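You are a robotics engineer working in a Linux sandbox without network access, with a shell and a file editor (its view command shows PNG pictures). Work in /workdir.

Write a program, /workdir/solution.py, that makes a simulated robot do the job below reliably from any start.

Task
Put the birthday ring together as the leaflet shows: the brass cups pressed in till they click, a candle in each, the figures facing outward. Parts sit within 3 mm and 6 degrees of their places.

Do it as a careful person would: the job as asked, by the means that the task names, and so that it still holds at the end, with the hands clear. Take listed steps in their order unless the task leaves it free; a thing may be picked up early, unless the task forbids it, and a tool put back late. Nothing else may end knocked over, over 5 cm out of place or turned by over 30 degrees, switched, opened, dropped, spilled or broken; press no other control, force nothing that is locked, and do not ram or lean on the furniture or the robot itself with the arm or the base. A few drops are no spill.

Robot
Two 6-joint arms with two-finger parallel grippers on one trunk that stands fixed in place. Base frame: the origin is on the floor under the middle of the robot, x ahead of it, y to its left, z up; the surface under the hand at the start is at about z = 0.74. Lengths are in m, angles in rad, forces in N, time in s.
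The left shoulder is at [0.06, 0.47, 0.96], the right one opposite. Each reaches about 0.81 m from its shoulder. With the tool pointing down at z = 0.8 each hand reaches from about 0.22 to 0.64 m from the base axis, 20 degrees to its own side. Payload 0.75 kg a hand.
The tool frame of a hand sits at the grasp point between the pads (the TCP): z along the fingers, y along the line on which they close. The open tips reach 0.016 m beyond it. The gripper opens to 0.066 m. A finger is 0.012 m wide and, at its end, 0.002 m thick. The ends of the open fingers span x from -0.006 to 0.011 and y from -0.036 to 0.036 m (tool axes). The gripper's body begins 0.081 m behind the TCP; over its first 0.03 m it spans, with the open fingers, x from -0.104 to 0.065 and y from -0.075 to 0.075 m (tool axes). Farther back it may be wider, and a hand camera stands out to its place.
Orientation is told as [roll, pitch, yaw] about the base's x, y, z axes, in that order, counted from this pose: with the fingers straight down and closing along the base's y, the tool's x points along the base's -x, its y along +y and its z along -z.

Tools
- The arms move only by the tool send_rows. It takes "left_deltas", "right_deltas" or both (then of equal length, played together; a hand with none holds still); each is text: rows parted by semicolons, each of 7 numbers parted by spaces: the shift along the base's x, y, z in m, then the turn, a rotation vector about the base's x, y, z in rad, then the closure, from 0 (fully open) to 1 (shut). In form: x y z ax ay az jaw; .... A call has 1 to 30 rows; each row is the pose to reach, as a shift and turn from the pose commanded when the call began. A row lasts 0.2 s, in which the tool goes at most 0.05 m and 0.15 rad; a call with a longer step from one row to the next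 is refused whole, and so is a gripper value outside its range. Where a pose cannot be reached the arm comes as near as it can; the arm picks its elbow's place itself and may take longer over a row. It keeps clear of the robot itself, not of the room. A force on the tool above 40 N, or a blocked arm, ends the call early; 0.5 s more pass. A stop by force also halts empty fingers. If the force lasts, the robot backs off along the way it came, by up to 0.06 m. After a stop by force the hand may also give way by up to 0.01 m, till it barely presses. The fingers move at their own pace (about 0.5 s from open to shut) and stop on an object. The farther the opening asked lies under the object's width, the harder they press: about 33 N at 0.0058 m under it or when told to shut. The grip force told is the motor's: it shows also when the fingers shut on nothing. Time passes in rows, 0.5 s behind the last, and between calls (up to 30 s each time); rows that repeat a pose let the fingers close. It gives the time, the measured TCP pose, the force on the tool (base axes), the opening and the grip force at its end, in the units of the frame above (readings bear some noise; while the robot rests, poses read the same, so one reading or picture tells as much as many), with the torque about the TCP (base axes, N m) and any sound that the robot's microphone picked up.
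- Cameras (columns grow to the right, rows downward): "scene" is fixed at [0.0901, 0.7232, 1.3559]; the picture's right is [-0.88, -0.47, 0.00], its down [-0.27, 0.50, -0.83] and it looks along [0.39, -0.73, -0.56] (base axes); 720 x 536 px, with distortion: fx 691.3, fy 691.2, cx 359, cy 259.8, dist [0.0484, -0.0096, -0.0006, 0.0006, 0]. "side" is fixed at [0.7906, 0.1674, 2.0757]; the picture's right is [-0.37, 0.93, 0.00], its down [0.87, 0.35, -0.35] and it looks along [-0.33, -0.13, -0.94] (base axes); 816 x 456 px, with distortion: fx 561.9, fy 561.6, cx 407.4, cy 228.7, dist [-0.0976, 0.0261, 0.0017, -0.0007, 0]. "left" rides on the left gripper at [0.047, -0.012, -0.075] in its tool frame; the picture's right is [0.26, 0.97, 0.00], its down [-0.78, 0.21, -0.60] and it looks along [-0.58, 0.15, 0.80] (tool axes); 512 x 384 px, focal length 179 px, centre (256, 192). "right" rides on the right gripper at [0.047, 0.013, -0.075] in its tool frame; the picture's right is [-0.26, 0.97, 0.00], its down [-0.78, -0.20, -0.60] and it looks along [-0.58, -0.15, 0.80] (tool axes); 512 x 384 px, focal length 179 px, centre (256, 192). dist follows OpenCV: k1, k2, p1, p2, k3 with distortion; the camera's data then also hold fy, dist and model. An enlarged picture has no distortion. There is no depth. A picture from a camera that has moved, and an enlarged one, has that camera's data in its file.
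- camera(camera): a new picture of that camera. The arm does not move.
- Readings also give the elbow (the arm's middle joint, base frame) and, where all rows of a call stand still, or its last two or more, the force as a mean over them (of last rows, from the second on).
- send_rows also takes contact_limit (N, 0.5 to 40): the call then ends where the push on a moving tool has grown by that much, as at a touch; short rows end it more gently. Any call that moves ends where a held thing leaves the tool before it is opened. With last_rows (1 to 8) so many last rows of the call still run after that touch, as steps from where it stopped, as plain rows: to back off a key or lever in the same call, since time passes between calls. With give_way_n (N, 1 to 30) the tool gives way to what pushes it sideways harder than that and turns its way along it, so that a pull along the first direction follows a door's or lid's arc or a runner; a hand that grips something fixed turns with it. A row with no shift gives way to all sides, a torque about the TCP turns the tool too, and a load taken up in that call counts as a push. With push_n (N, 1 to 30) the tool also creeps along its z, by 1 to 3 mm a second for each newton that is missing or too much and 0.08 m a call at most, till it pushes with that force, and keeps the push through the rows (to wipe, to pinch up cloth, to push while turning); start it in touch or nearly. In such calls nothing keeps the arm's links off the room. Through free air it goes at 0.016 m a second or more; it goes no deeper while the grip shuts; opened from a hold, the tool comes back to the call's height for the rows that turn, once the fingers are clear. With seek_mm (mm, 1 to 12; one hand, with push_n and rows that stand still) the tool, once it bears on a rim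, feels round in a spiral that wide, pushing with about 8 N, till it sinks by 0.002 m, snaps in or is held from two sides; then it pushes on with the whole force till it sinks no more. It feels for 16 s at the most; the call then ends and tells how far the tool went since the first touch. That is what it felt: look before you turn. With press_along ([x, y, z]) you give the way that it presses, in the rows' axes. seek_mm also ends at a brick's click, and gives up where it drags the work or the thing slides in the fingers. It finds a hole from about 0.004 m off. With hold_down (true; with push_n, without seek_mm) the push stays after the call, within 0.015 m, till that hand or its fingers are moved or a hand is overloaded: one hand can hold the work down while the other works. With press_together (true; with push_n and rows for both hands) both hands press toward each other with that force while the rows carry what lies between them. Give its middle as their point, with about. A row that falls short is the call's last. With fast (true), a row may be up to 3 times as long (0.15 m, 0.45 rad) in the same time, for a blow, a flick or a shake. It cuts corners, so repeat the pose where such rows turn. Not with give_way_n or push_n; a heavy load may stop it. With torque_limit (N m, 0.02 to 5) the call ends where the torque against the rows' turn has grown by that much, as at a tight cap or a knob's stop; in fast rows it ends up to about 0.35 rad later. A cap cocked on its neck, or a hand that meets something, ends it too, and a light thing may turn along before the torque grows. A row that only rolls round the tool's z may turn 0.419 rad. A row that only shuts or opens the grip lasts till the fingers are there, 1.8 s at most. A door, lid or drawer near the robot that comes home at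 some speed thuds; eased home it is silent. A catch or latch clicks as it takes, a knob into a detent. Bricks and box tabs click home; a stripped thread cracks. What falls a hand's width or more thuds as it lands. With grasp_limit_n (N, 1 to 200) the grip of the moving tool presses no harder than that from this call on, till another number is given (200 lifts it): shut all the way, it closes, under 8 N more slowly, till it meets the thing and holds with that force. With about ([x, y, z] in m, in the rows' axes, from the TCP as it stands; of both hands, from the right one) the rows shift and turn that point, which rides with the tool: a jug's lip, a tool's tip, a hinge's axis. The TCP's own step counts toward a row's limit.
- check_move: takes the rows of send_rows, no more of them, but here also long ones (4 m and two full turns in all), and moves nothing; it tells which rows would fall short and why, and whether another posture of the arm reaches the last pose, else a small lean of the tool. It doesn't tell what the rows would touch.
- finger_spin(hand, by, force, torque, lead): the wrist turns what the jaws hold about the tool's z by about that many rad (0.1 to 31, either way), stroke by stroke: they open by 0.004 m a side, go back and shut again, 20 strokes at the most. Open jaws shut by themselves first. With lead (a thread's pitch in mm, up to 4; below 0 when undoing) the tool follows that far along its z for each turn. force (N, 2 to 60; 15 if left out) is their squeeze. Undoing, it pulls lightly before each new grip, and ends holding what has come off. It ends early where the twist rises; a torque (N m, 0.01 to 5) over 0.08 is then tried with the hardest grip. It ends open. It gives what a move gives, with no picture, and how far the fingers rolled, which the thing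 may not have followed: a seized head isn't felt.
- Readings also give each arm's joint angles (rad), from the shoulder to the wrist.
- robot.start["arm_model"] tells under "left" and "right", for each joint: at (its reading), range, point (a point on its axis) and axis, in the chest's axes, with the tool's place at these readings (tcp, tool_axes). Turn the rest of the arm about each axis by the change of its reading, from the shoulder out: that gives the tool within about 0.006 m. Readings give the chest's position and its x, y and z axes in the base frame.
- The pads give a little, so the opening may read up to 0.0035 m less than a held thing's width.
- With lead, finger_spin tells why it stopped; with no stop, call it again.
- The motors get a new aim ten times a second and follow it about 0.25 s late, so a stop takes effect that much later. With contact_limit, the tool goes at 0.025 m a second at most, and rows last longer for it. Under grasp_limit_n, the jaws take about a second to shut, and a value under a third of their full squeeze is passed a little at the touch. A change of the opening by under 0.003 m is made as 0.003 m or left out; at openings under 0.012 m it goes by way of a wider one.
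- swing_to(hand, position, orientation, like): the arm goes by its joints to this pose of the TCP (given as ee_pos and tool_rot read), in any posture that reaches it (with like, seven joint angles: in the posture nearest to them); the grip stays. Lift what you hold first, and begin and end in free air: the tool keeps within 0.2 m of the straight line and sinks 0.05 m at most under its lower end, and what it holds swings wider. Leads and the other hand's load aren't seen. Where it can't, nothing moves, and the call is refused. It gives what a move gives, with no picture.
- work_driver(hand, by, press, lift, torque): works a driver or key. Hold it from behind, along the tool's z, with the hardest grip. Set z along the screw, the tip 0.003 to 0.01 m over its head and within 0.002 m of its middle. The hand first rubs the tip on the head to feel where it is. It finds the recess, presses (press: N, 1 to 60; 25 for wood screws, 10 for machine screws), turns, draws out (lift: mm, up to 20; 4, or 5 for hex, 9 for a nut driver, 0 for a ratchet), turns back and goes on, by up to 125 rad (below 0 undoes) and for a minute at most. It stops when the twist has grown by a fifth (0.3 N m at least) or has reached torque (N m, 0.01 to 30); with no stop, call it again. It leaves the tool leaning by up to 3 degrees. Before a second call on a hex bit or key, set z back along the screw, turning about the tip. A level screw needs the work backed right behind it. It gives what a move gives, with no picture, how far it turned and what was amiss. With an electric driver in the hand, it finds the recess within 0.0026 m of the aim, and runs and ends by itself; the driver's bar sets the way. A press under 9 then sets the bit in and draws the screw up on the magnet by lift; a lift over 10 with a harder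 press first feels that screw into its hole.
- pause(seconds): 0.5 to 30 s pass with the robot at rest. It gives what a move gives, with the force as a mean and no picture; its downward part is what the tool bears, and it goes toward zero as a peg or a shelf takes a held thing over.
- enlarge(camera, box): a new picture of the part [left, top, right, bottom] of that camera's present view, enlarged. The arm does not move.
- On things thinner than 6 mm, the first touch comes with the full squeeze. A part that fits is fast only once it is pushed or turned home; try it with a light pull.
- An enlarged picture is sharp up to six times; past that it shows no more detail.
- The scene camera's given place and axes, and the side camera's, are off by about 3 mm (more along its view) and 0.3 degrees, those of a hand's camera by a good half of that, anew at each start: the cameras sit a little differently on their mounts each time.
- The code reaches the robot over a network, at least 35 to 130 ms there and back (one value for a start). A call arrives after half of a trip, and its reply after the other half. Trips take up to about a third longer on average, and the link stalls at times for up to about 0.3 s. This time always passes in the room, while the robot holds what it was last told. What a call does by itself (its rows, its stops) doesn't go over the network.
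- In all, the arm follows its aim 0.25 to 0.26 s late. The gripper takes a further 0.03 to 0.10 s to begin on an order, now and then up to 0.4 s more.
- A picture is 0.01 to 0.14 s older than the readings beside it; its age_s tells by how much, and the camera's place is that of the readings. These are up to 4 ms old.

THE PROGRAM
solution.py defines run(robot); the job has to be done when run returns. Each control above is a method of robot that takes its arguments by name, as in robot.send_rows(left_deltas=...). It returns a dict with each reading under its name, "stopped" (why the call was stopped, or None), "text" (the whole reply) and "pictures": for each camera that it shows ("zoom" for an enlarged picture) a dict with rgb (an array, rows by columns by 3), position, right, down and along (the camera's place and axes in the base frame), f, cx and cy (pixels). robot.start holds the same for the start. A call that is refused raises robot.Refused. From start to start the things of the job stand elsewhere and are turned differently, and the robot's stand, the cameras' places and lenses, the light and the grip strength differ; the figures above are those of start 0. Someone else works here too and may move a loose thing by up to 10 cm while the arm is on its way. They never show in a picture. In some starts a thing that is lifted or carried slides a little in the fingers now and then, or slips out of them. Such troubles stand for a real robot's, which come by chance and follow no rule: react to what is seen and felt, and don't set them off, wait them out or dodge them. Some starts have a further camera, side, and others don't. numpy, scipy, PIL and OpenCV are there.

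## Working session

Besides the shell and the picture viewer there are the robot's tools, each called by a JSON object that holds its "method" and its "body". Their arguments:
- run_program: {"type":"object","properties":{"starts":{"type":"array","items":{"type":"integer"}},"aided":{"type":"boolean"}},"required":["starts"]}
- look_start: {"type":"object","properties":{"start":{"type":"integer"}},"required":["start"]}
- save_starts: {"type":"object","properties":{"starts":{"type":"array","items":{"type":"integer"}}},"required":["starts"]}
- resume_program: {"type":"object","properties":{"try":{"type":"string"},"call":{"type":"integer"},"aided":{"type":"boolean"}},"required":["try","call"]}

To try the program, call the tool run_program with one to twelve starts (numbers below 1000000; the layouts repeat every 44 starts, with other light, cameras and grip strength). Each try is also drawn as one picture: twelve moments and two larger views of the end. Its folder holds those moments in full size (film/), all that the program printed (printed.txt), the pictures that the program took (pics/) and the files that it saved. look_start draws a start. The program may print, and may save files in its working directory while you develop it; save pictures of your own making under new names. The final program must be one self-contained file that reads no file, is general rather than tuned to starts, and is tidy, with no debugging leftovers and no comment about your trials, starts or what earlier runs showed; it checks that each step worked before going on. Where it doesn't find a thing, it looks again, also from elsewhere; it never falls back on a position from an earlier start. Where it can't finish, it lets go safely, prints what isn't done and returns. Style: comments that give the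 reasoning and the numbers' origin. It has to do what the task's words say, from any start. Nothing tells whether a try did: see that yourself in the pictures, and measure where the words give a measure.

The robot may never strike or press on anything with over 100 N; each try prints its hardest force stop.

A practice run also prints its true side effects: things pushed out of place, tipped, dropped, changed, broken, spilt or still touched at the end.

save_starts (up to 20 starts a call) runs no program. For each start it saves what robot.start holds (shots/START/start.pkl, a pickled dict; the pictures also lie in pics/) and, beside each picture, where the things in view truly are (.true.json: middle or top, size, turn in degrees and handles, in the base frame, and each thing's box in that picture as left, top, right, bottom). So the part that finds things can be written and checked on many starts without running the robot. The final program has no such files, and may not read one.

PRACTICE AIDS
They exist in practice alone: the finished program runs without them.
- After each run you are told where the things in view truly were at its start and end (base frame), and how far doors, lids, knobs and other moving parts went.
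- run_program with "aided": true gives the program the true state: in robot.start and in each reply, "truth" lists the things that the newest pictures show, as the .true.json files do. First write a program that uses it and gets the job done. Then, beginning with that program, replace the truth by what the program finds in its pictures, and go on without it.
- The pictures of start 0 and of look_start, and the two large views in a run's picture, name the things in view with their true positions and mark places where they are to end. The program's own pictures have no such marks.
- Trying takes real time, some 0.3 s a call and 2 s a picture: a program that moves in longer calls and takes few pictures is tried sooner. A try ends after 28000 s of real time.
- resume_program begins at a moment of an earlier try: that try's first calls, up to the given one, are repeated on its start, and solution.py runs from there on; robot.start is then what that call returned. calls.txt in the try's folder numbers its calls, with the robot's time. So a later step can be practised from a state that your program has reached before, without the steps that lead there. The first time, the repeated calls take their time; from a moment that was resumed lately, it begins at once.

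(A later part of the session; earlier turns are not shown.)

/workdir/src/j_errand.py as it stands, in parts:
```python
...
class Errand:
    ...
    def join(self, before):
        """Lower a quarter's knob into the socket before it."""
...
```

```bash
cd /workdir && cat > runs/ends069.txt <<'EOF'
738:415 -49 -119 387 52 -30 286 24 61 314 -77 150|401 -78 416 38 360 70 269 -2 286 -63|341 -94 173 432 -23 -97 299 53 -142
739:294 -52 121 396 -77 -149 420 25 -59 319 49 31|276 -27 370 -96 424 -63 406 53 344 68|291 35 53 308 -80 144 438 -1 98
740:352 27 -1 278 -46 89 350 -121 179 425 -48 -91|384 29 275 -14 275 -77 382 -124 427 -79|429 -16 112 321 30 -158 319 -122 -23
741:457 -31 -119 429 70 -30 328 43 60 356 -58 150|444 -59 458 57 403 89 311 17 328 -44|383 -76 173 474 -4 -97 342 72 -142
742:372 -66 -178 445 9 -89 369 81 1 297 5 91|341 -70 448 -23 447 41 338 83 294 37|295 -26 114 404 -68 -156 401 84 159
743:354 69 0 280 -4 89 353 -78 180 428 -5 -91|386 72 278 27 277 -36 384 -81 430 -37|430 26 111 322 71 22 321 -80 -23
744:463 -25 -120 436 76 -30 335 49 60 362 -52 150|449 -53 465 62 410 94 317 23 334 -38|388 -70 -8 480 1 82 348 77 -142
745:278 34 92 355 -38 -179 426 38 -88 350 109 1|275 66 324 -41 387 -40 428 69 381 112|319 111 23 277 3 -65 430 6 70
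746:425 -39 -90 351 35 0 277 -40 90 351 -113 -180|427 -71 383 38 320 37 274 -71 319 -116|382 -115 23 428 -8 -68 275 -8 -112
747:422 -153 179 496 -80 -90 422 -5 -1 348 -79 90|390 -155 498 -111 498 -48 390 -2 345 -47|346 -110 -67 453 -156 21 453 -4 157
EOF
python3 tools/ends.py runs/ends069.txt; echo ---; cat tools/ends.py; echo ---; cmp solution.py keep/solution_066.py && echo same; wc -l solution.py; python3 -m py_compile solution.py && echo compiles
```

```text
738 against the whole ring: worst 1.3 mm, 0.5 deg; against blue alone: 1.8 mm
739 against the whole ring: worst 1.3 mm, 0.5 deg; against blue alone: 1.2 mm
740 against the whole ring: worst 1.7 mm, 0.5 deg; against blue alone: 1.1 mm
741 against the whole ring: worst 1.7 mm, 0.8 deg; against blue alone: 3.2 mm
742 against the whole ring: worst 1.4 mm, 0.8 deg; against blue alone: 2.3 mm
743 against the whole ring: worst 1.2 mm, 1.0 deg; against blue alone: 2.6 mm
744 against the whole ring: worst 1.1 mm, 0.5 deg; against blue alone: 0.8 mm
745 against the whole ring: worst 1.6 mm, 1.0 deg; against blue alone: 2.2 mm
746 against the whole ring: worst 1.6 mm, 0.5 deg; against blue alone: 1.9 mm
747 against the whole ring: worst 1.8 mm, 1.0 deg; against blue alone: 2.7 mm
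---
# ends.py FILE: lines "start: blue green yellow red (x y yaw) | five candles (x y) | heart flower five (x y yaw)", mm and degrees, from the run's reply
import numpy as np, sys
w=lambda a,m=360:(a+m/2)%m-m/2
R=lambda a:np.array([[np.cos(a),-np.sin(a)],[np.sin(a),np.cos(a)]])
for line in open(sys.argv[1]):
    s,t=line.split(':')
    q,c,f=[np.array(x.split(),float) for x in t.split('|')]; q=q.reshape(4,3); c=c.reshape(5,2); f=f.reshape(3,3)
    m=q[:,:2].mean(0); y0=q[0,2]+w(q[:,2]-q[0,2]-90*np.arange(4)).mean()
    at=lambda r,a:m+r*np.array([np.cos(np.radians(y0+90+a)),np.sin(np.radians(y0+90+a))])
    d=[np.hypot(*(q[i,:2]-at(73.8,90*i))) for i in range(4)]+[min(np.hypot(*(p-at(82,a))) for p in c) for a in (-22.5,67.5,112.5,202.5,247.5)]
    d+=[np.hypot(*(p[:2]-at(82,a))) for p,a in zip(f,(292.5,22.5,157.5))]
    a=list(w(q[:,2]-y0-90*np.arange(4)))+[w(f[0,2]-y0-292.5,180),w(f[1,2]-y0-22.5,180),w(f[2,2]-y0-337.5)]
    c=np.array([min(c,key=lambda p:np.hypot(*(p-at(82,a)))) for a in (-22.5,67.5,112.5,202.5,247.5)])
    holes=np.array([[c[0],f[1,:2]],[c[1],c[2]],[f[2,:2],c[3]],[c[4],f[0,:2]]]); P=[]
    for i in range(4):
        e=holes[i,0]-holes[i,1]; y=np.radians(q[i,2]+w(np.degrees(np.arctan2(e[1],e[0]))-q[i,2])/2)
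        P.append((np.mean([q[i,:2]+R(y)@[0,2],holes[i,0]-R(y)@[31.4,0],holes[i,1]+R(y)@[31.4,0]],0),y))
    def err(i,j):
        k=R(np.pi/2*(j-i))
        return [np.hypot(*(R(-P[i][1])@(P[j][0]+R(P[j][1])@p-P[i][0])-(k@(np.array(p)+[0,75.8])-[0,75.8]))) for p in ([31.4,0],[0,0],[-31.4,0])]
    print(s,'against the whole ring: worst %.1f mm, %.1f deg;'%(max(d),np.abs(a).max()),'against blue alone: %.1f mm'%max(max(err(0,j)) for j in (1,2,3)))
---
same
2768 solution.py
compiles
```

```bash
cd /workdir && ls runs | tail -20; sed -n 1,80p solution.py; grep -n -i -E "open\(|pickle|imwrite|imread|np\.save|np\.load|truth|start [0-9]|trial|debug|TODO" solution.py | head -20
```

```text
068_start714
068_start718
068_start733
068_start735
068_start736
068_start737
069_start738
069_start739
069_start740
069_start741
069_start742
069_start743
069_start744
069_start745
069_start746
069_start747
ends066.txt
ends067.txt
ends068.txt
ends069.txt
"""Puts the birthday ring together: four quarters, five cups, five candles and three figures.

The hands' own cameras do all the seeing. A first tour over the table finds the parts and shows how
far each arm truly lies from its readings. Then the leaflet's steps are done in their order, each as
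look, pick, look, place and look again; whatever has moved, slid or dropped is searched for anew.
"""

import contextlib
import copy
import itertools

import cv2
import numpy as np
from scipy import ndimage

MM = 1e-3
DEG = np.pi / 180
TABLE = 0.74                       # height of the table top, as the task gives it
UP = np.array([0.0, 0.0, 1.0])
DOWN = np.diag([-1.0, 1.0, -1.0])  # tool axes with the fingers straight down


# ---------------------------------------------------------------- poses

def turn(vector):
    """Rotation matrix of a rotation vector."""
    return cv2.Rodrigues(np.asarray(vector, float))[0]


def turn_vector(R):
    """Rotation vector of a rotation matrix."""
    axis = 0.5 * np.array([R[2, 1] - R[1, 2], R[0, 2] - R[2, 0], R[1, 0] - R[0, 1]])
    sine, cosine = np.linalg.norm(axis), 0.5 * (np.trace(R) - 1)
    if cosine < -0.99:
        return cv2.Rodrigues(np.ascontiguousarray(R))[0].ravel()
    return axis * (np.arctan2(sine, cosine) / sine if sine > 1e-12 else 1.0)


def rotation(angle, i, j):
    """Rotations from axis i toward axis j, for one angle or an array of them."""
    R = np.tile(np.eye(3), np.shape(angle) + (1, 1))
    R[..., i, i] = R[..., j, j] = np.cos(angle)
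    R[..., j, i], R[..., i, j] = np.sin(angle), -np.sin(angle)
    return R


def rot_x(angle):
    return rotation(angle, 1, 2)


def rot_y(angle):
    return rotation(angle, 2, 0)


def rot_z(angle):
    return rotation(angle, 0, 1)


def pose(R=None, p=(0, 0, 0)):
    T = np.eye(4)
    if R is not None:
        T[:3, :3] = R
    T[:3, 3] = p
    return T


def inverse(T):
    # Transposing would do it, but lets rounding errors multiply where a pose is moved again and again.
    return np.linalg.inv(T)


def apply(T, points):
    if T.ndim > 2:
        return points @ T[:, :3, :3].swapaxes(1, 2) + T[:, None, :3, 3]
    return np.asarray(points) @ T[:3, :3].T + T[:3, 3]


def shifted(T, shift):
    return pose(T[:3, :3], T[:3, 3] + shift)
```

```bash
cd /workdir && for n in 066 067 068 069; do python3 tools/ends.py runs/ends$n.txt; done | tee /tmp/all_ends.txt; wc -l /tmp/all_ends.txt; ls runs/069_start741; tail -40 runs/069_start741/printed.txt
```

```text
706 against the whole ring: worst 1.3 mm, 1.2 deg; against blue alone: 2.7 mm
707 against the whole ring: worst 1.6 mm, 0.8 deg; against blue alone: 1.9 mm
708 against the whole ring: worst 1.3 mm, 1.0 deg; against blue alone: 2.4 mm
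710 against the whole ring: worst 1.8 mm, 1.2 deg; against blue alone: 1.7 mm
711 against the whole ring: worst 1.4 mm, 0.5 deg; against blue alone: 1.0 mm
713 against the whole ring: worst 1.5 mm, 0.8 deg; against blue alone: 1.5 mm
715 against the whole ring: worst 1.0 mm, 1.8 deg; against blue alone: 1.5 mm
716 against the whole ring: worst 1.2 mm, 1.2 deg; against blue alone: 1.7 mm
717 against the whole ring: worst 2.0 mm, 1.5 deg; against blue alone: 1.9 mm
719 against the whole ring: worst 2.1 mm, 0.5 deg; against blue alone: 2.3 mm
720 against the whole ring: worst 1.5 mm, 0.5 deg; against blue alone: 1.8 mm
728 against the whole ring: worst 1.1 mm, 0.5 deg; against blue alone: 1.0 mm
721 against the whole ring: worst 1.8 mm, 1.8 deg; against blue alone: 2.5 mm
722 against the whole ring: worst 1.1 mm, 2.2 deg; against blue alone: 1.4 mm
723 against the whole ring: worst 2.0 mm, 0.5 deg; against blue alone: 2.1 mm
724 against the whole ring: worst 1.6 mm, 1.2 deg; against blue alone: 1.4 mm
725 against the whole ring: worst 1.5 mm, 0.5 deg; against blue alone: 1.4 mm
726 against the whole ring: worst 1.5 mm, 0.5 deg; against blue alone: 1.5 mm
727 against the whole ring: worst 1.5 mm, 0.5 deg; against blue alone: 0.9 mm
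729 against the whole ring: worst 1.2 mm, 0.5 deg; against blue alone: 1.5 mm
730 against the whole ring: worst 1.6 mm, 1.0 deg; against blue alone: 1.4 mm
731 against the whole ring: worst 1.1 mm, 0.5 deg; against blue alone: 0.9 mm
732 against the whole ring: worst 1.3 mm, 1.0 deg; against blue alone: 1.9 mm
734 against the whole ring: worst 1.2 mm, 0.5 deg; against blue alone: 1.6 mm
704 against the whole ring: worst 1.2 mm, 1.5 deg; against blue alone: 1.6 mm
705 against the whole ring: worst 1.1 mm, 0.5 deg; against blue alone: 0.8 mm
709 against the whole ring: worst 1.0 mm, 0.5 deg; against blue alone: 1.5 mm
712 against the whole ring: worst 1.1 mm, 0.8 deg; against blue alone: 1.8 mm
714 against the whole ring: worst 1.3 mm, 0.8 deg; against blue alone: 1.8 mm
718 against the whole ring: worst 1.5 mm, 0.5 deg; against blue alone: 1.6 mm
733 against the whole ring: worst 1.5 mm, 1.5 deg; against blue alone: 1.8 mm
735 against the whole ring: worst 1.9 mm, 0.5 deg; against blue alone: 1.5 mm
736 against the whole ring: worst 1.2 mm, 1.2 deg; against blue alone: 1.3 mm
737 against the whole ring: worst 1.9 mm, 0.5 deg; against blue alone: 2.5 mm
738 against the whole ring: worst 1.3 mm, 0.5 deg; against blue alone: 1.8 mm
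739 against the whole ring: worst 1.3 mm, 0.5 deg; against blue alone: 1.2 mm
740 against the whole ring: worst 1.7 mm, 0.5 deg; against blue alone: 1.1 mm
741 against the whole ring: worst 1.7 mm, 0.8 deg; against blue alone: 3.2 mm
742 against the whole ring: worst 1.4 mm, 0.8 deg; against blue alone: 2.3 mm
743 against the whole ring: worst 1.2 mm, 1.0 deg; against blue alone: 2.6 mm
744 against the whole ring: worst 1.1 mm, 0.5 deg; against blue alone: 0.8 mm
745 against the whole ring: worst 1.6 mm, 1.0 deg; against blue alone: 2.2 mm
746 against the whole ring: worst 1.6 mm, 0.5 deg; against blue alone: 1.9 mm
747 against the whole ring: worst 1.8 mm, 1.0 deg; against blue alone: 2.7 mm
44 /tmp/all_ends.txt
calls.txt
film
film.png
pics
printed.txt
solution.py
```

View /workdir/runs/069_start741/film.png

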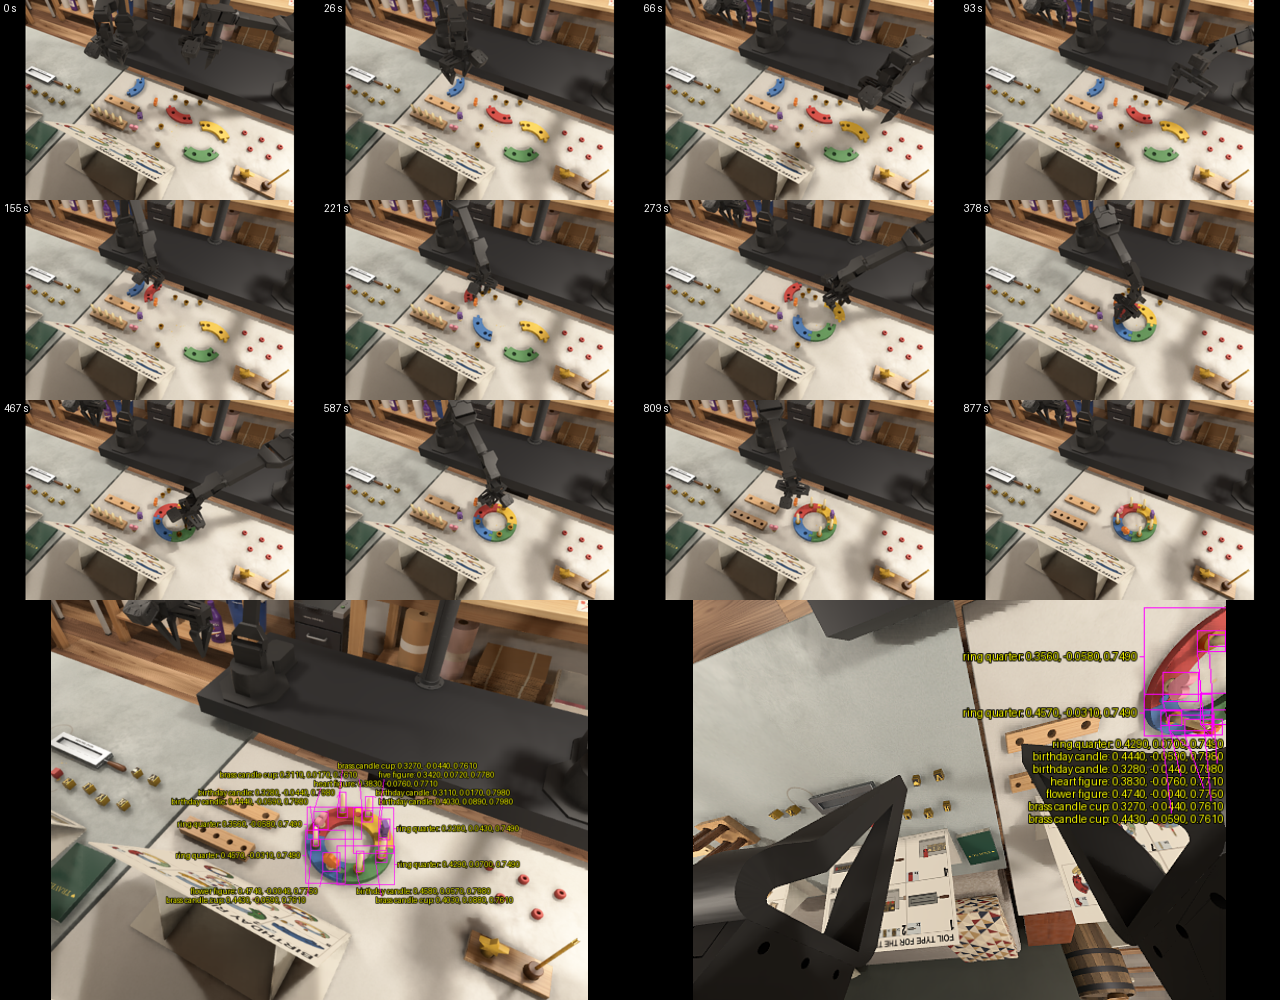

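```bash
cd /workdir && tail -8 runs/069_start741/calls.txt | cut -c1-200; ls runs/069_start741/film; ls tools; ls shots | head; f=$(ls shots/*/pics/*scene*.true.json 2>/dev/null | head -1); echo $f; head -c 1500 $f
```

```text
601 866.8 s enlarge
602 866.9 s enlarge
603 868.3 s swing_to
604 869.3 s send_rows
605 869.3 s enlarge
606 869.4 s enlarge
607 875.6 s send_rows
608 877.2 s send_rows
00_0s.png
01_26s.png
02_66s.png
03_93s.png
04_155s.png
05_221s.png
06_273s.png
07_378s.png
08_467s.png
09_587s.png
10_809s.png
11_877s.png
__pycache__
auto.py
build.py
calib_data.py
calib_fit.py
ctx.sh
dbg.py
dev.py
drops.py
ends.py
exp.py
exp_sag.py
exp_survey.py
finger.py
kin.py
ld.py
mont.py
moves.py
repics.py
stub.sh
sub.py
sum.sh
surv.py
t_col.py
t_find.py
t_grip.py
t_leaf.py
t_leaf44.py
t_plan.py
t_round.py
t_sag.py
t_site.py
t_spot.py
t_survey.py
t_table.py
tries.py
truth.py
worlds.py
0
1
10
11
12
13
14
15
16
17
shots/0/pics/000_scene.true.json
{"time_s": 0.0, "things": [{"name": "ring quarter", "centre": [0.537, 0.026, 0.749], "size": [0.148, 0.062, 0.018], "yaw": -174.0, "tilt": 0, "foot_top_z": [0.74, 0.758], "box": [275, 266, 366, 311]}, {"name": "ring quarter", "centre": [0.508, 0.255, 0.749], "size": [0.148, 0.062, 0.018], "yaw": -63.0, "tilt": 0, "foot_top_z": [0.74, 0.758], "box": [214, 343, 274, 439]}, {"name": "ring quarter", "centre": [0.338, -0.029, 0.749], "size": [0.148, 0.062, 0.018], "yaw": 105.0, "tilt": 0, "foot_top_z": [0.74, 0.758], "box": [430, 270, 481, 341]}, {"name": "ring quarter", "centre": [0.32, 0.249, 0.749], "size": [0.148, 0.062, 0.018], "yaw": 37.0, "tilt": 0, "foot_top_z": [0.74, 0.758], "box": [315, 412, 445, 469]}, {"name": "birthday candle", "centre": [0.562, -0.109, 0.785], "size": [0.012, 0.012, 0.08], "yaw": 180.0, "tilt": 0, "foot_top_z":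 [0.745, 0.825], "box": [344, 194, 352, 234]}, {"name": "birthday candle", "centre": [0.562, -0.148, 0.785], "size": [0.012, 0.012, 0.08], "yaw": 180.0, "tilt": 0, "foot_top_z": [0.745, 0.825], "box": [357, 184, 363, 224]}, {"name": "birthday candle", "centre": [0.562, -0.187, 0.785], "size": [0.012, 0.012, 0.08], "yaw": 180.0, "tilt": 0, "foot_top_z": [0.745, 0.825], "box": [367, 174, 375, 213]}, {"name": "birthday candle", "centre": [0.562, -0.226, 0.785], "size": [0.012, 0.012, 0.08], "yaw": 180.0, "tilt": 0, "foot_top_z": [0.745, 0.825], "box": [378, 165, 385, 203]}, {"name": "birthday candle", "centre": [0.562, -0.265, 0.785], "size": [0.
```

```bash
cd /workdir && cat > /tmp/noise.py <<'EOF'
import numpy as np
rng=np.random.default_rng(0)
out=[]
for n in range(3000):
    m=rng.uniform(300,400,2); y0=rng.uniform(-180,180)
    at=lambda r,a:m+r*np.array([np.cos(np.radians(y0+90+a)),np.sin(np.radians(y0+90+a))])
    w=lambda a:(a+180)%360-180
    q=[(*at(73.8,90*i),w(y0+90*i)) for i in range(4)]
    c=[at(82,a) for a in (-22.5,67.5,112.5,202.5,247.5)]
    f=[(*at(82,a),w(y0+b)) for a,b in ((292.5,292.5),(22.5,22.5),(157.5,337.5))]
    s=lambda L:' '.join('%d'%round(v) for p in L for v in p)
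    out.append('%d:%s|%s|%s'%(n,s(q),s(c),s(f)))
open('/tmp/perfect.txt','w').write('\n'.join(out)+'\n')
EOF
python3 /tmp/noise.py && python3 tools/ends.py /tmp/perfect.txt | awk '{print $7, $14}' > /tmp/p.txt; python3 - <<'EOF'
import numpy as np
d=np.loadtxt('/tmp/p.txt'); print('a PERFECT ring, rounded: whole / blue alone; percentiles 50 90 98 100'); print(np.percentile(d,[50,90,98,100],axis=0).T)
EOF
# Poses of the quarters of 741 that agree with the rounded figures
python3 - <<'EOF'
import numpy as np
rng=np.random.default_rng(1)
R=lambda a:np.moveaxis(np.array([[np.cos(a),-np.sin(a)],[np.sin(a),np.cos(a)]]),(0,1),(-2,-1))
q=np.array([[457,-31,-119],[429,70,-30],[328,43,60],[356,-58,150]],float)
holes=np.array([[[444,-59],[474,-4]],[[458,57],[403,89]],[[342,72],[311,17]],[[328,-44],[383,-76]]],float)
P=[]
for i in range(4):
    N=200000; s=q[i]+rng.uniform(-.5,.5,(N,3)); y=np.radians(s[:,2]); o=s[:,:2]+R(y)@np.array([0,2.])
    e=np.stack([o+R(y)@np.array([31.4,0])-holes[i,0],o+R(y)@np.array([-31.4,0])-holes[i,1]],1)
    wgt=np.exp(-.5*(e**2).sum((1,2))/.45**2); k=rng.choice(N,5000,p=wgt/wgt.sum()); P.append((o[k],y[k]))
def err(i,j,p):
    k=R(np.pi/2*(j-i)); p=np.array(p,float)
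    rel=np.einsum('nab,nb->na',R(-P[i][1]),P[j][0]+R(P[j][1])@p-P[i][0])
    return np.hypot(*(rel-(k@(p+[0,75.8])-[0,75.8])).T)
for name,pts in (('middle of quarter',([0,-2],)),('holes',([31.4,0],[-31.4,0]))):
    e=np.max([err(0,j,p) for j in (1,2,3) for p in pts],0); print('741 against blue,',name,np.percentile(e,[5,50,95]).round(1),'share over 3 mm',(e>3).mean())
    e=np.max([err(j,(j+1)%4,p) for j in range(4) for p in pts],0); print('741 against neighbour,',name,np.percentile(e,[5,50,95]).round(1),'share over 3 mm',(e>3).mean())
EOF
```

```text
a PERFECT ring, rounded: whole / blue alone; percentiles 50 90 98 100
[[0.9 1.2 1.4 1.7]
 [0.7 1.2 1.5 2.1]]
741 against blue, middle of quarter [1.6 2.8 3.7] share over 3 mm 0.3748
741 against neighbour, middle of quarter [1.  1.6 2.3] share over 3 mm 0.0
741 against blue, holes [1.8 3.  4. ] share over 3 mm 0.5246
741 against neighbour, holes [1.3 2.1 3. ] share over 3 mm 0.0432
```

```bash
cd /workdir && grep -n -i -E "round|play|snug|tight|gap" solution.py | head -50; echo; grep -n -E "^class |    def " solution.py | sed -n '/class Job/,$p'
```

```text
68:    # Transposing would do it, but lets rounding errors multiply where a pose is moved again and again.
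187:def quarter_outline(inset, gap=0.2, knob=7.5, neck=4.5, socket=8.0, slot=5.0, reach=9.0):
188:    """Outline in mm, drawn in the first quadrant round the ring's centre and then turned."""
189:    outer, inner, end = 104 - inset, 60 + inset, gap + inset
497:    out = round_about(size, spacing)
504:    """From close above, a cup's wall mirrors what lies round it, so only its edges tell: the rim,
510:        out = round_about(view.f * radius / norm(eye), spacing)
518:def round_about(size, spacing):
519:    """Level directions that are evenly spaced round a circle of this radius in pixels."""
555:        # Against a background of a like colour only the edge itself tells, so it counts less.
618:                # Glare and rounded edges make a whole outline up to 0.3 mm too wide or narrow,
756:    def play(self, aims):
795:        if not self.play([self.q + self.lag(self.q, np.sign(first) * (np.abs(first) > 1.2e-3))] + aims):
836:        return self.play([aim])
839:        return self.play([self.aim_for(np.zeros(6))])
863:        return self.play([(self.aim + aim) / 2, aim])
877:            if not self.play([aim - step / 2, aim]):
887:        self.play([touch + step * share for share in (0.2, 0.4, 0.6, 0.8, 1, 1, 1, 1, 0.5, 0)])
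891:        return self.play([self.aim])
902:        """A picture enlarged, by four times at most, to what lies round these points."""
998:            gaps = norm(area[0] + seeds[:, None] * CELL - apply(T, CORES[other])[:, :2]).min(1)
999:            over |= gaps < (70 if kind in QUARTERS else 20) * MM
1050:    """Poses round T at which to start anew. Colour places a part only to a cell or two, and a
1161:    for round_ in range(8):
1177:            # The first rounds forgive much; the later ones leave out what does not agree.
1178:            W = s.information / (1 + miss @ s.information @ miss / (9 * 4.0 ** max(4 - round_, 0)))
1313:        # The gap to the next table shows only as a faint line, but a cup set down on it would tip.
1316:        gap = ndimage.binary_dilation(ndimage.median_filter(dips, (61, 1)) > 0.08, np.ones((61, 3)))
1334:        self.bare = ((weights > 0.06) | under_parts) & ~taken & ~floor & ~behind & ~gap
1348:        """The radius of the bare patch round each of these places."""
1443:    def tightened(self):
1530:    # Round parts are counted from a level y axis, along which fingers can close on a lying one.
1782:    def look_round(self, centre):
1802:        """Whether a part is found round where it was last. If it is one of the joined quarters,
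1807:        for view in self.look_round(centre):
1873:        # A fit finds a small part from 4 mm off, so where it fails it starts anew from all round.
1919:def gap_between(a, b):
1981:        is_round = kind in ("cup", "candle") and rest[2, 2] > 0.9
1982:        if kind == "candle" and is_round:
1984:        for yaw in [0] if is_round else np.arange(0, 360, 45) * DEG:
1987:            gap = (table.room_at(cells[:, None] + shape[:, :2]) - shape[:, 2]).min(1)
1989:            cost = ((0.025 / np.maximum(gap, 1e-6)) ** 2 + 2 * norm(cells - thing.T[:2, 3])
1991:            cost[gap < 12 * MM] = np.inf
1992:            for choice in [~inner] + [inner] * (10 if is_round else 3):
2000:def plan_move(world, thing, goal, keep_out=None, tight=False):
2002:    move is to a spare place outside it. In a tight pick the fingers may brush the part's neighbours."""
2005:    starts = picking_stands(world, thing, room.tightened() if tight else room)
2042:        # The quarter may swing round behind the hole, from which its weight lies about 5 cm.
2063:            gaps = [gap_between(shape[::2], place) for place in places[joined:QUARTERS.index(thing.kind)]]
2065:            gaps = norm(shape[:, :2] - ring[:2, 3]) - shape[:, 2] - 104 * MM

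2465:class Job:
2468:    def __init__(self, robot):
2475:    def undone(self):
2479:    def ring(self):
2484:    def goal(self, place):
2489:    def set_aside(self, thing, tight=False):
2500:    def unblock(self, thing, goal):
2513:    def haul(self, quarter, arm, tool, pull):
2526:    def step(self, place):
2576:    def sits(self, place, thing, view):
2586:    def accept(self, place, thing):
2602:    def closed(self):
2612:    def press(self, place):
2629:        def on_rim(T, height):
2645:    def square(self):
2668:    def look_over(self):
2679:    def review(self):
2692:    def recover(self, trouble):
2711:    def attempt(self, action, *arguments):
2725:    def next_place(self):
2729:    def prepare(self):
2738:    def build(self):
2750:    def withdraw(self):
```

```bash
cd /workdir && cat tools/t_round.py | head -40; wc -c runs/06[6-9]_start*/printed.txt | awk '$1>0' | head -50
```

```text
import sys,re; sys.path[:0]=['/workdir/src','/workdir/tools']
from k_job import *
from dbg import *
def errs(Ts):
    ideal=quarter_places(Ts[0]@pose(None,(0,-RING_RADIUS,0)))
    pts=np.vstack([HOLES,[[0,-0.0088,0]]])
    worst=max(norm(apply(T,pts)-apply(I,pts)).max() for T,I in zip(Ts,ideal))
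    sh=(inverse(ideal[2])@Ts[2])
    skew=np.mean([wrap(yaw_of(Ts[(i+1)%4])-yaw_of(Ts[i])-np.pi/2)*(-1)**i for i in range(4)])
    return 'worst %.1f yellow dx %5.1f dy %5.1f yaw %5.2f skew %5.2f'%(worst*1e3,sh[0,3]*1e3,sh[1,3]*1e3,yaw_of(sh)/DEG,skew/DEG)
if __name__=='__main__':
  for run in sys.argv[1:]:
    L=open(f'runs/{run}/log.txt').read(); 
    if 'LOOK OVER' not in L: continue
    ns=[int(x) for x in re.findall(r' fit o(\d+)',L[L.rindex('LOOK OVER'):])]
    job=pickle.load(open(f'runs/{run}/end.pkl','rb')); w=job.world; last=None
    for n in ns:
        v,bs,a=loadfit(f'runs/{run}/v{n:03d}.pkl')
        if last is not None and np.allclose(last,v.T): continue
        last=v.T.copy(); ring=[p.thing for p in job.places[:4]]
        bodies=[t.body(4*MM,np.zeros(3)) for t in ring]
        for b,t in zip(bodies,ring): b.cups=[c.local for c in w.of_kind('cup') if c.base is t]
        H=fit([v],bodies,CAMERA_SPREAD,w.known(*ring,*w.of_kind('cup')),narrowing(4*MM*v.f/v.depth(ring[0].T[:3,3])))
        C=np.linalg.inv(H); sd=[np.sqrt(C[6*i+11,6*i+11])/DEG for i in range(4)]
        sight=unit(v.T[:3,3]-job.ring[:3,3])
        print(run,n,'slant %2.0f'%(np.arccos(sight[2])/DEG),errs([b.T for b in bodies]),' '.join('%.2f/%d'%(b.score,b.count) for b in bodies),np.round(sd,2))
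        cv2.imwrite(f'/tmp/w/r_{run}_{n}.png',overlay(v,bodies)[...,::-1])
  50 runs/066_start706/printed.txt
  66 runs/066_start708/printed.txt
  61 runs/066_start711/printed.txt
  50 runs/066_start713/printed.txt
  66 runs/066_start715/printed.txt
  60 runs/066_start719/printed.txt
  50 runs/066_start728/printed.txt
  59 runs/067_start721/printed.txt
  67 runs/067_start722/printed.txt
 104 runs/067_start723/printed.txt
  60 runs/067_start724/printed.txt
  61 runs/067_start726/printed.txt
  60 runs/067_start729/printed.txt
  50 runs/067_start734/printed.txt
  50 runs/068_start705/printed.txt
  59 runs/068_start733/printed.txt
 184 runs/068_start737/printed.txt
  50 runs/069_start738/printed.txt
  65 runs/069_start742/printed.txt
  50 runs/069_start743/printed.txt
  58 runs/069_start745/printed.txt
  59 runs/069_start747/printed.txt
1439 total
```

```bash
cd /workdir && sed -n 2640,2768p solution.py; grep -n "def squared\|def square\|def skew" solution.py; for f in runs/06[6-9]_start*/printed.txt; do [ -s $f ] && { echo -n "$(basename $(dirname $f)): "; tr '\n' '|' < $f; echo; }; done
```

```text
                cup.clicked, self.force = True, force
                return
        place.effort += PATIENCE // 3
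        raise Trouble("a cup does not click home")

    def square(self):
        """Whatever is put into the ring may push it out of square, by up to 5 mm, as its joints have play.
        The yellow quarter is then drawn back along its chord; once candles stand round it, by its figure."""
        if not self.places[3].filled:
            return
        world, across = self.world, self.places[2].thing
        handle = next((five for five in world.of_kind("five") if five.seated), across)
        for draws_left in range(4, -1, -1):
            if not self.closed():
                raise Missing(self.places[3].thing, "is not to be seen in both its joints")
            goal = quarter_places(self.ring)[2]
            self.shear = goal[:3, 0] * ((goal - across.T)[:3, 3] @ goal[:3, 0])
            stand = Stand(world, handle.kind, handle.T, world.room(handle))
            if norm(self.shear) < SQUARE or not draws_left or np.isinf(stand.costs.min()):
                return
            errand = self.errand = Errand(world, handle, Move(world, stand, stand, True))
            seat = handle.local
            if errand.approach():
                # A draw comes out a fifth too long on average, and scatters by a millimetre.
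                errand.draw(0.8 * self.shear)
                handle.local = seat
                across.T = shifted(across.T, self.shear)

    def look_over(self):
        """See that nothing has come loose; each part has to show in its seat from one side at least.
        Cups that have clicked are fast."""
        doubtful = [place for place in self.places[1:] if place.filled and place.kind != "cup"]
        for view in self.world.look_round(self.ring[:2, 3]) if doubtful else ():
            doubtful = [place for place in doubtful if not self.sits(place, place.thing, view)]
            if not doubtful:
                return
        if doubtful:
            raise Missing(doubtful[0].thing, "is not to be seen in its place")

    def review(self):
        """After a search: which of the quarters still lie joined, and on a site that will do.
        Once they carry something, they are not taken up again."""
        ring = self.world.ring
        if any(place.filled for place in self.places[4:]):
            return
        for place in self.places[1:4]:
            if place.filled:
                shift, _ = place.misfit(place.thing.T, place.quarter.thing.T)
                place.thing.seated = place.quarter.filled and shift < APART * 0.75
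        if ring and len(self.world.ring) == 1:
            ring[0].seated = norm(difference(self.ring, self.site) * [1, 1, 0, 0, 0, 0.1]) < APART

    def recover(self, trouble):
        """Get the hand clear, and look for what is not where it was thought to be. A part that has
        dropped or jammed may have knocked others, or met one, so then the whole table is searched."""
        world, troubles = self.world, [trouble]
        touched = self.errand is not None and self.errand.origin is not None
        for clear in (Errand.give_up, Errand.give_up, Errand.abandon, Errand.abandon):
            try:
                if self.errand:
                    clear(self.errand)
                self.errand = None
                lost = {trouble.thing for trouble in troubles if isinstance(trouble, Missing)} & {*world.things}
                found = [thing for thing in lost if world.find_again(thing)]
                if touched or len(found) < len(lost) or any(isinstance(trouble, Stuck) for trouble in troubles):
                    world.survey(sure=found)
                return self.review()
            except Trouble as again:
                troubles.append(again)
        raise troubles[-1]

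    def attempt(self, action, *arguments):
        """Whether an action went through; if not, all is made ready for another go."""
        self.errand = None
        try:
            action(*arguments)
            return True
        except Trouble as trouble:
            print(f"Looking again, since {trouble}.")
            self.recover(trouble)
        self.setbacks += 1
        if self.setbacks == SETBACKS:
            raise Trouble("too much has gone wrong")
        return False

    def next_place(self):
        return next((place for place in self.undone() if place.effort < PATIENCE
                     and (place.needs is None or place.needs.filled)), None)

    def prepare(self):
        self.world.begin()
        for _ in range(2):
            self.site = plan_ring(self.world)
            if self.site is not None:
                return
            self.world.survey()
        raise Trouble("there is no room for the ring")

    def build(self):
        """The ring is squared when it has been closed, and again when it is full."""
        for _ in range(3):
            while place := self.next_place():
                went_well = self.attempt(self.step, place)
                place.effort += 1 if went_well else 3
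                if place is self.places[3]:
                    self.attempt(self.square)
            if self.attempt(self.square) and self.attempt(self.look_over):
                return
        raise Trouble("the ring does not pass the last look")

    def withdraw(self):
        if self.errand and self.errand.held is not None:
            self.errand.abandon()
        with contextlib.suppress(Trouble):
            self.world.use(None)


def run(robot):
    job = Job(robot)
    try:
        job.prepare()
        job.build()
    except (Trouble, robot.Refused) as trouble:
        print(f"Giving up, since {trouble}.")
    job.withdraw()
    for place in job.undone():
        print(f"Not done: {place}{', which has not clicked' * place.filled}.")
    if norm(job.shear) > 2.5 * MM:
        print(f"Not done: the ring lies {norm(job.shear) / MM:.0f} mm out of square.")
2645:    def square(self):
066_start706: Looking again, since the cup is not where it was.|
066_start708: Looking again, since the blue quarter slipped out of the fingers.|
066_start711: Looking again, since the yellow quarter is not where it was.|
066_start713: Looking again, since the cup is not where it was.|
066_start715: Looking again, since the blue quarter slipped out of the fingers.|
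066_start719: Looking again, since the green quarter is not where it was.|
066_start728: Looking again, since the cup is not where it was.|
067_start721: Looking again, since the blue quarter is not where it was.|
067_start722: Looking again, since the candle cannot be made out in the fingers.|
067_start723: Looking again, since the red quarter is not where it was.|Looking again, since the five cannot be read.|
067_start724: Looking again, since the green quarter is not where it was.|
067_start726: Looking again, since the yellow quarter is not where it was.|
067_start729: Looking again, since the green quarter is not where it was.|
067_start734: Looking again, since the cup is not where it was.|
068_start705: Looking again, since the cup is not where it was.|
068_start733: Looking again, since the blue quarter is not where it was.|
068_start737: Looking again, since the green quarter slipped out of the fingers.|Looking again, since the green quarter slipped out of the fingers.|Looking again, since the cup is not where it was.|
069_start738: Looking again, since the cup is not where it was.|
069_start742: Looking again, since the red quarter slipped out of the fingers.|
069_start743: Looking again, since the five does not sit right.|
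069_start745: Looking again, since the red quarter is not where it was.|
069_start747: Looking again, since the blue quarter is not where it was.|
```

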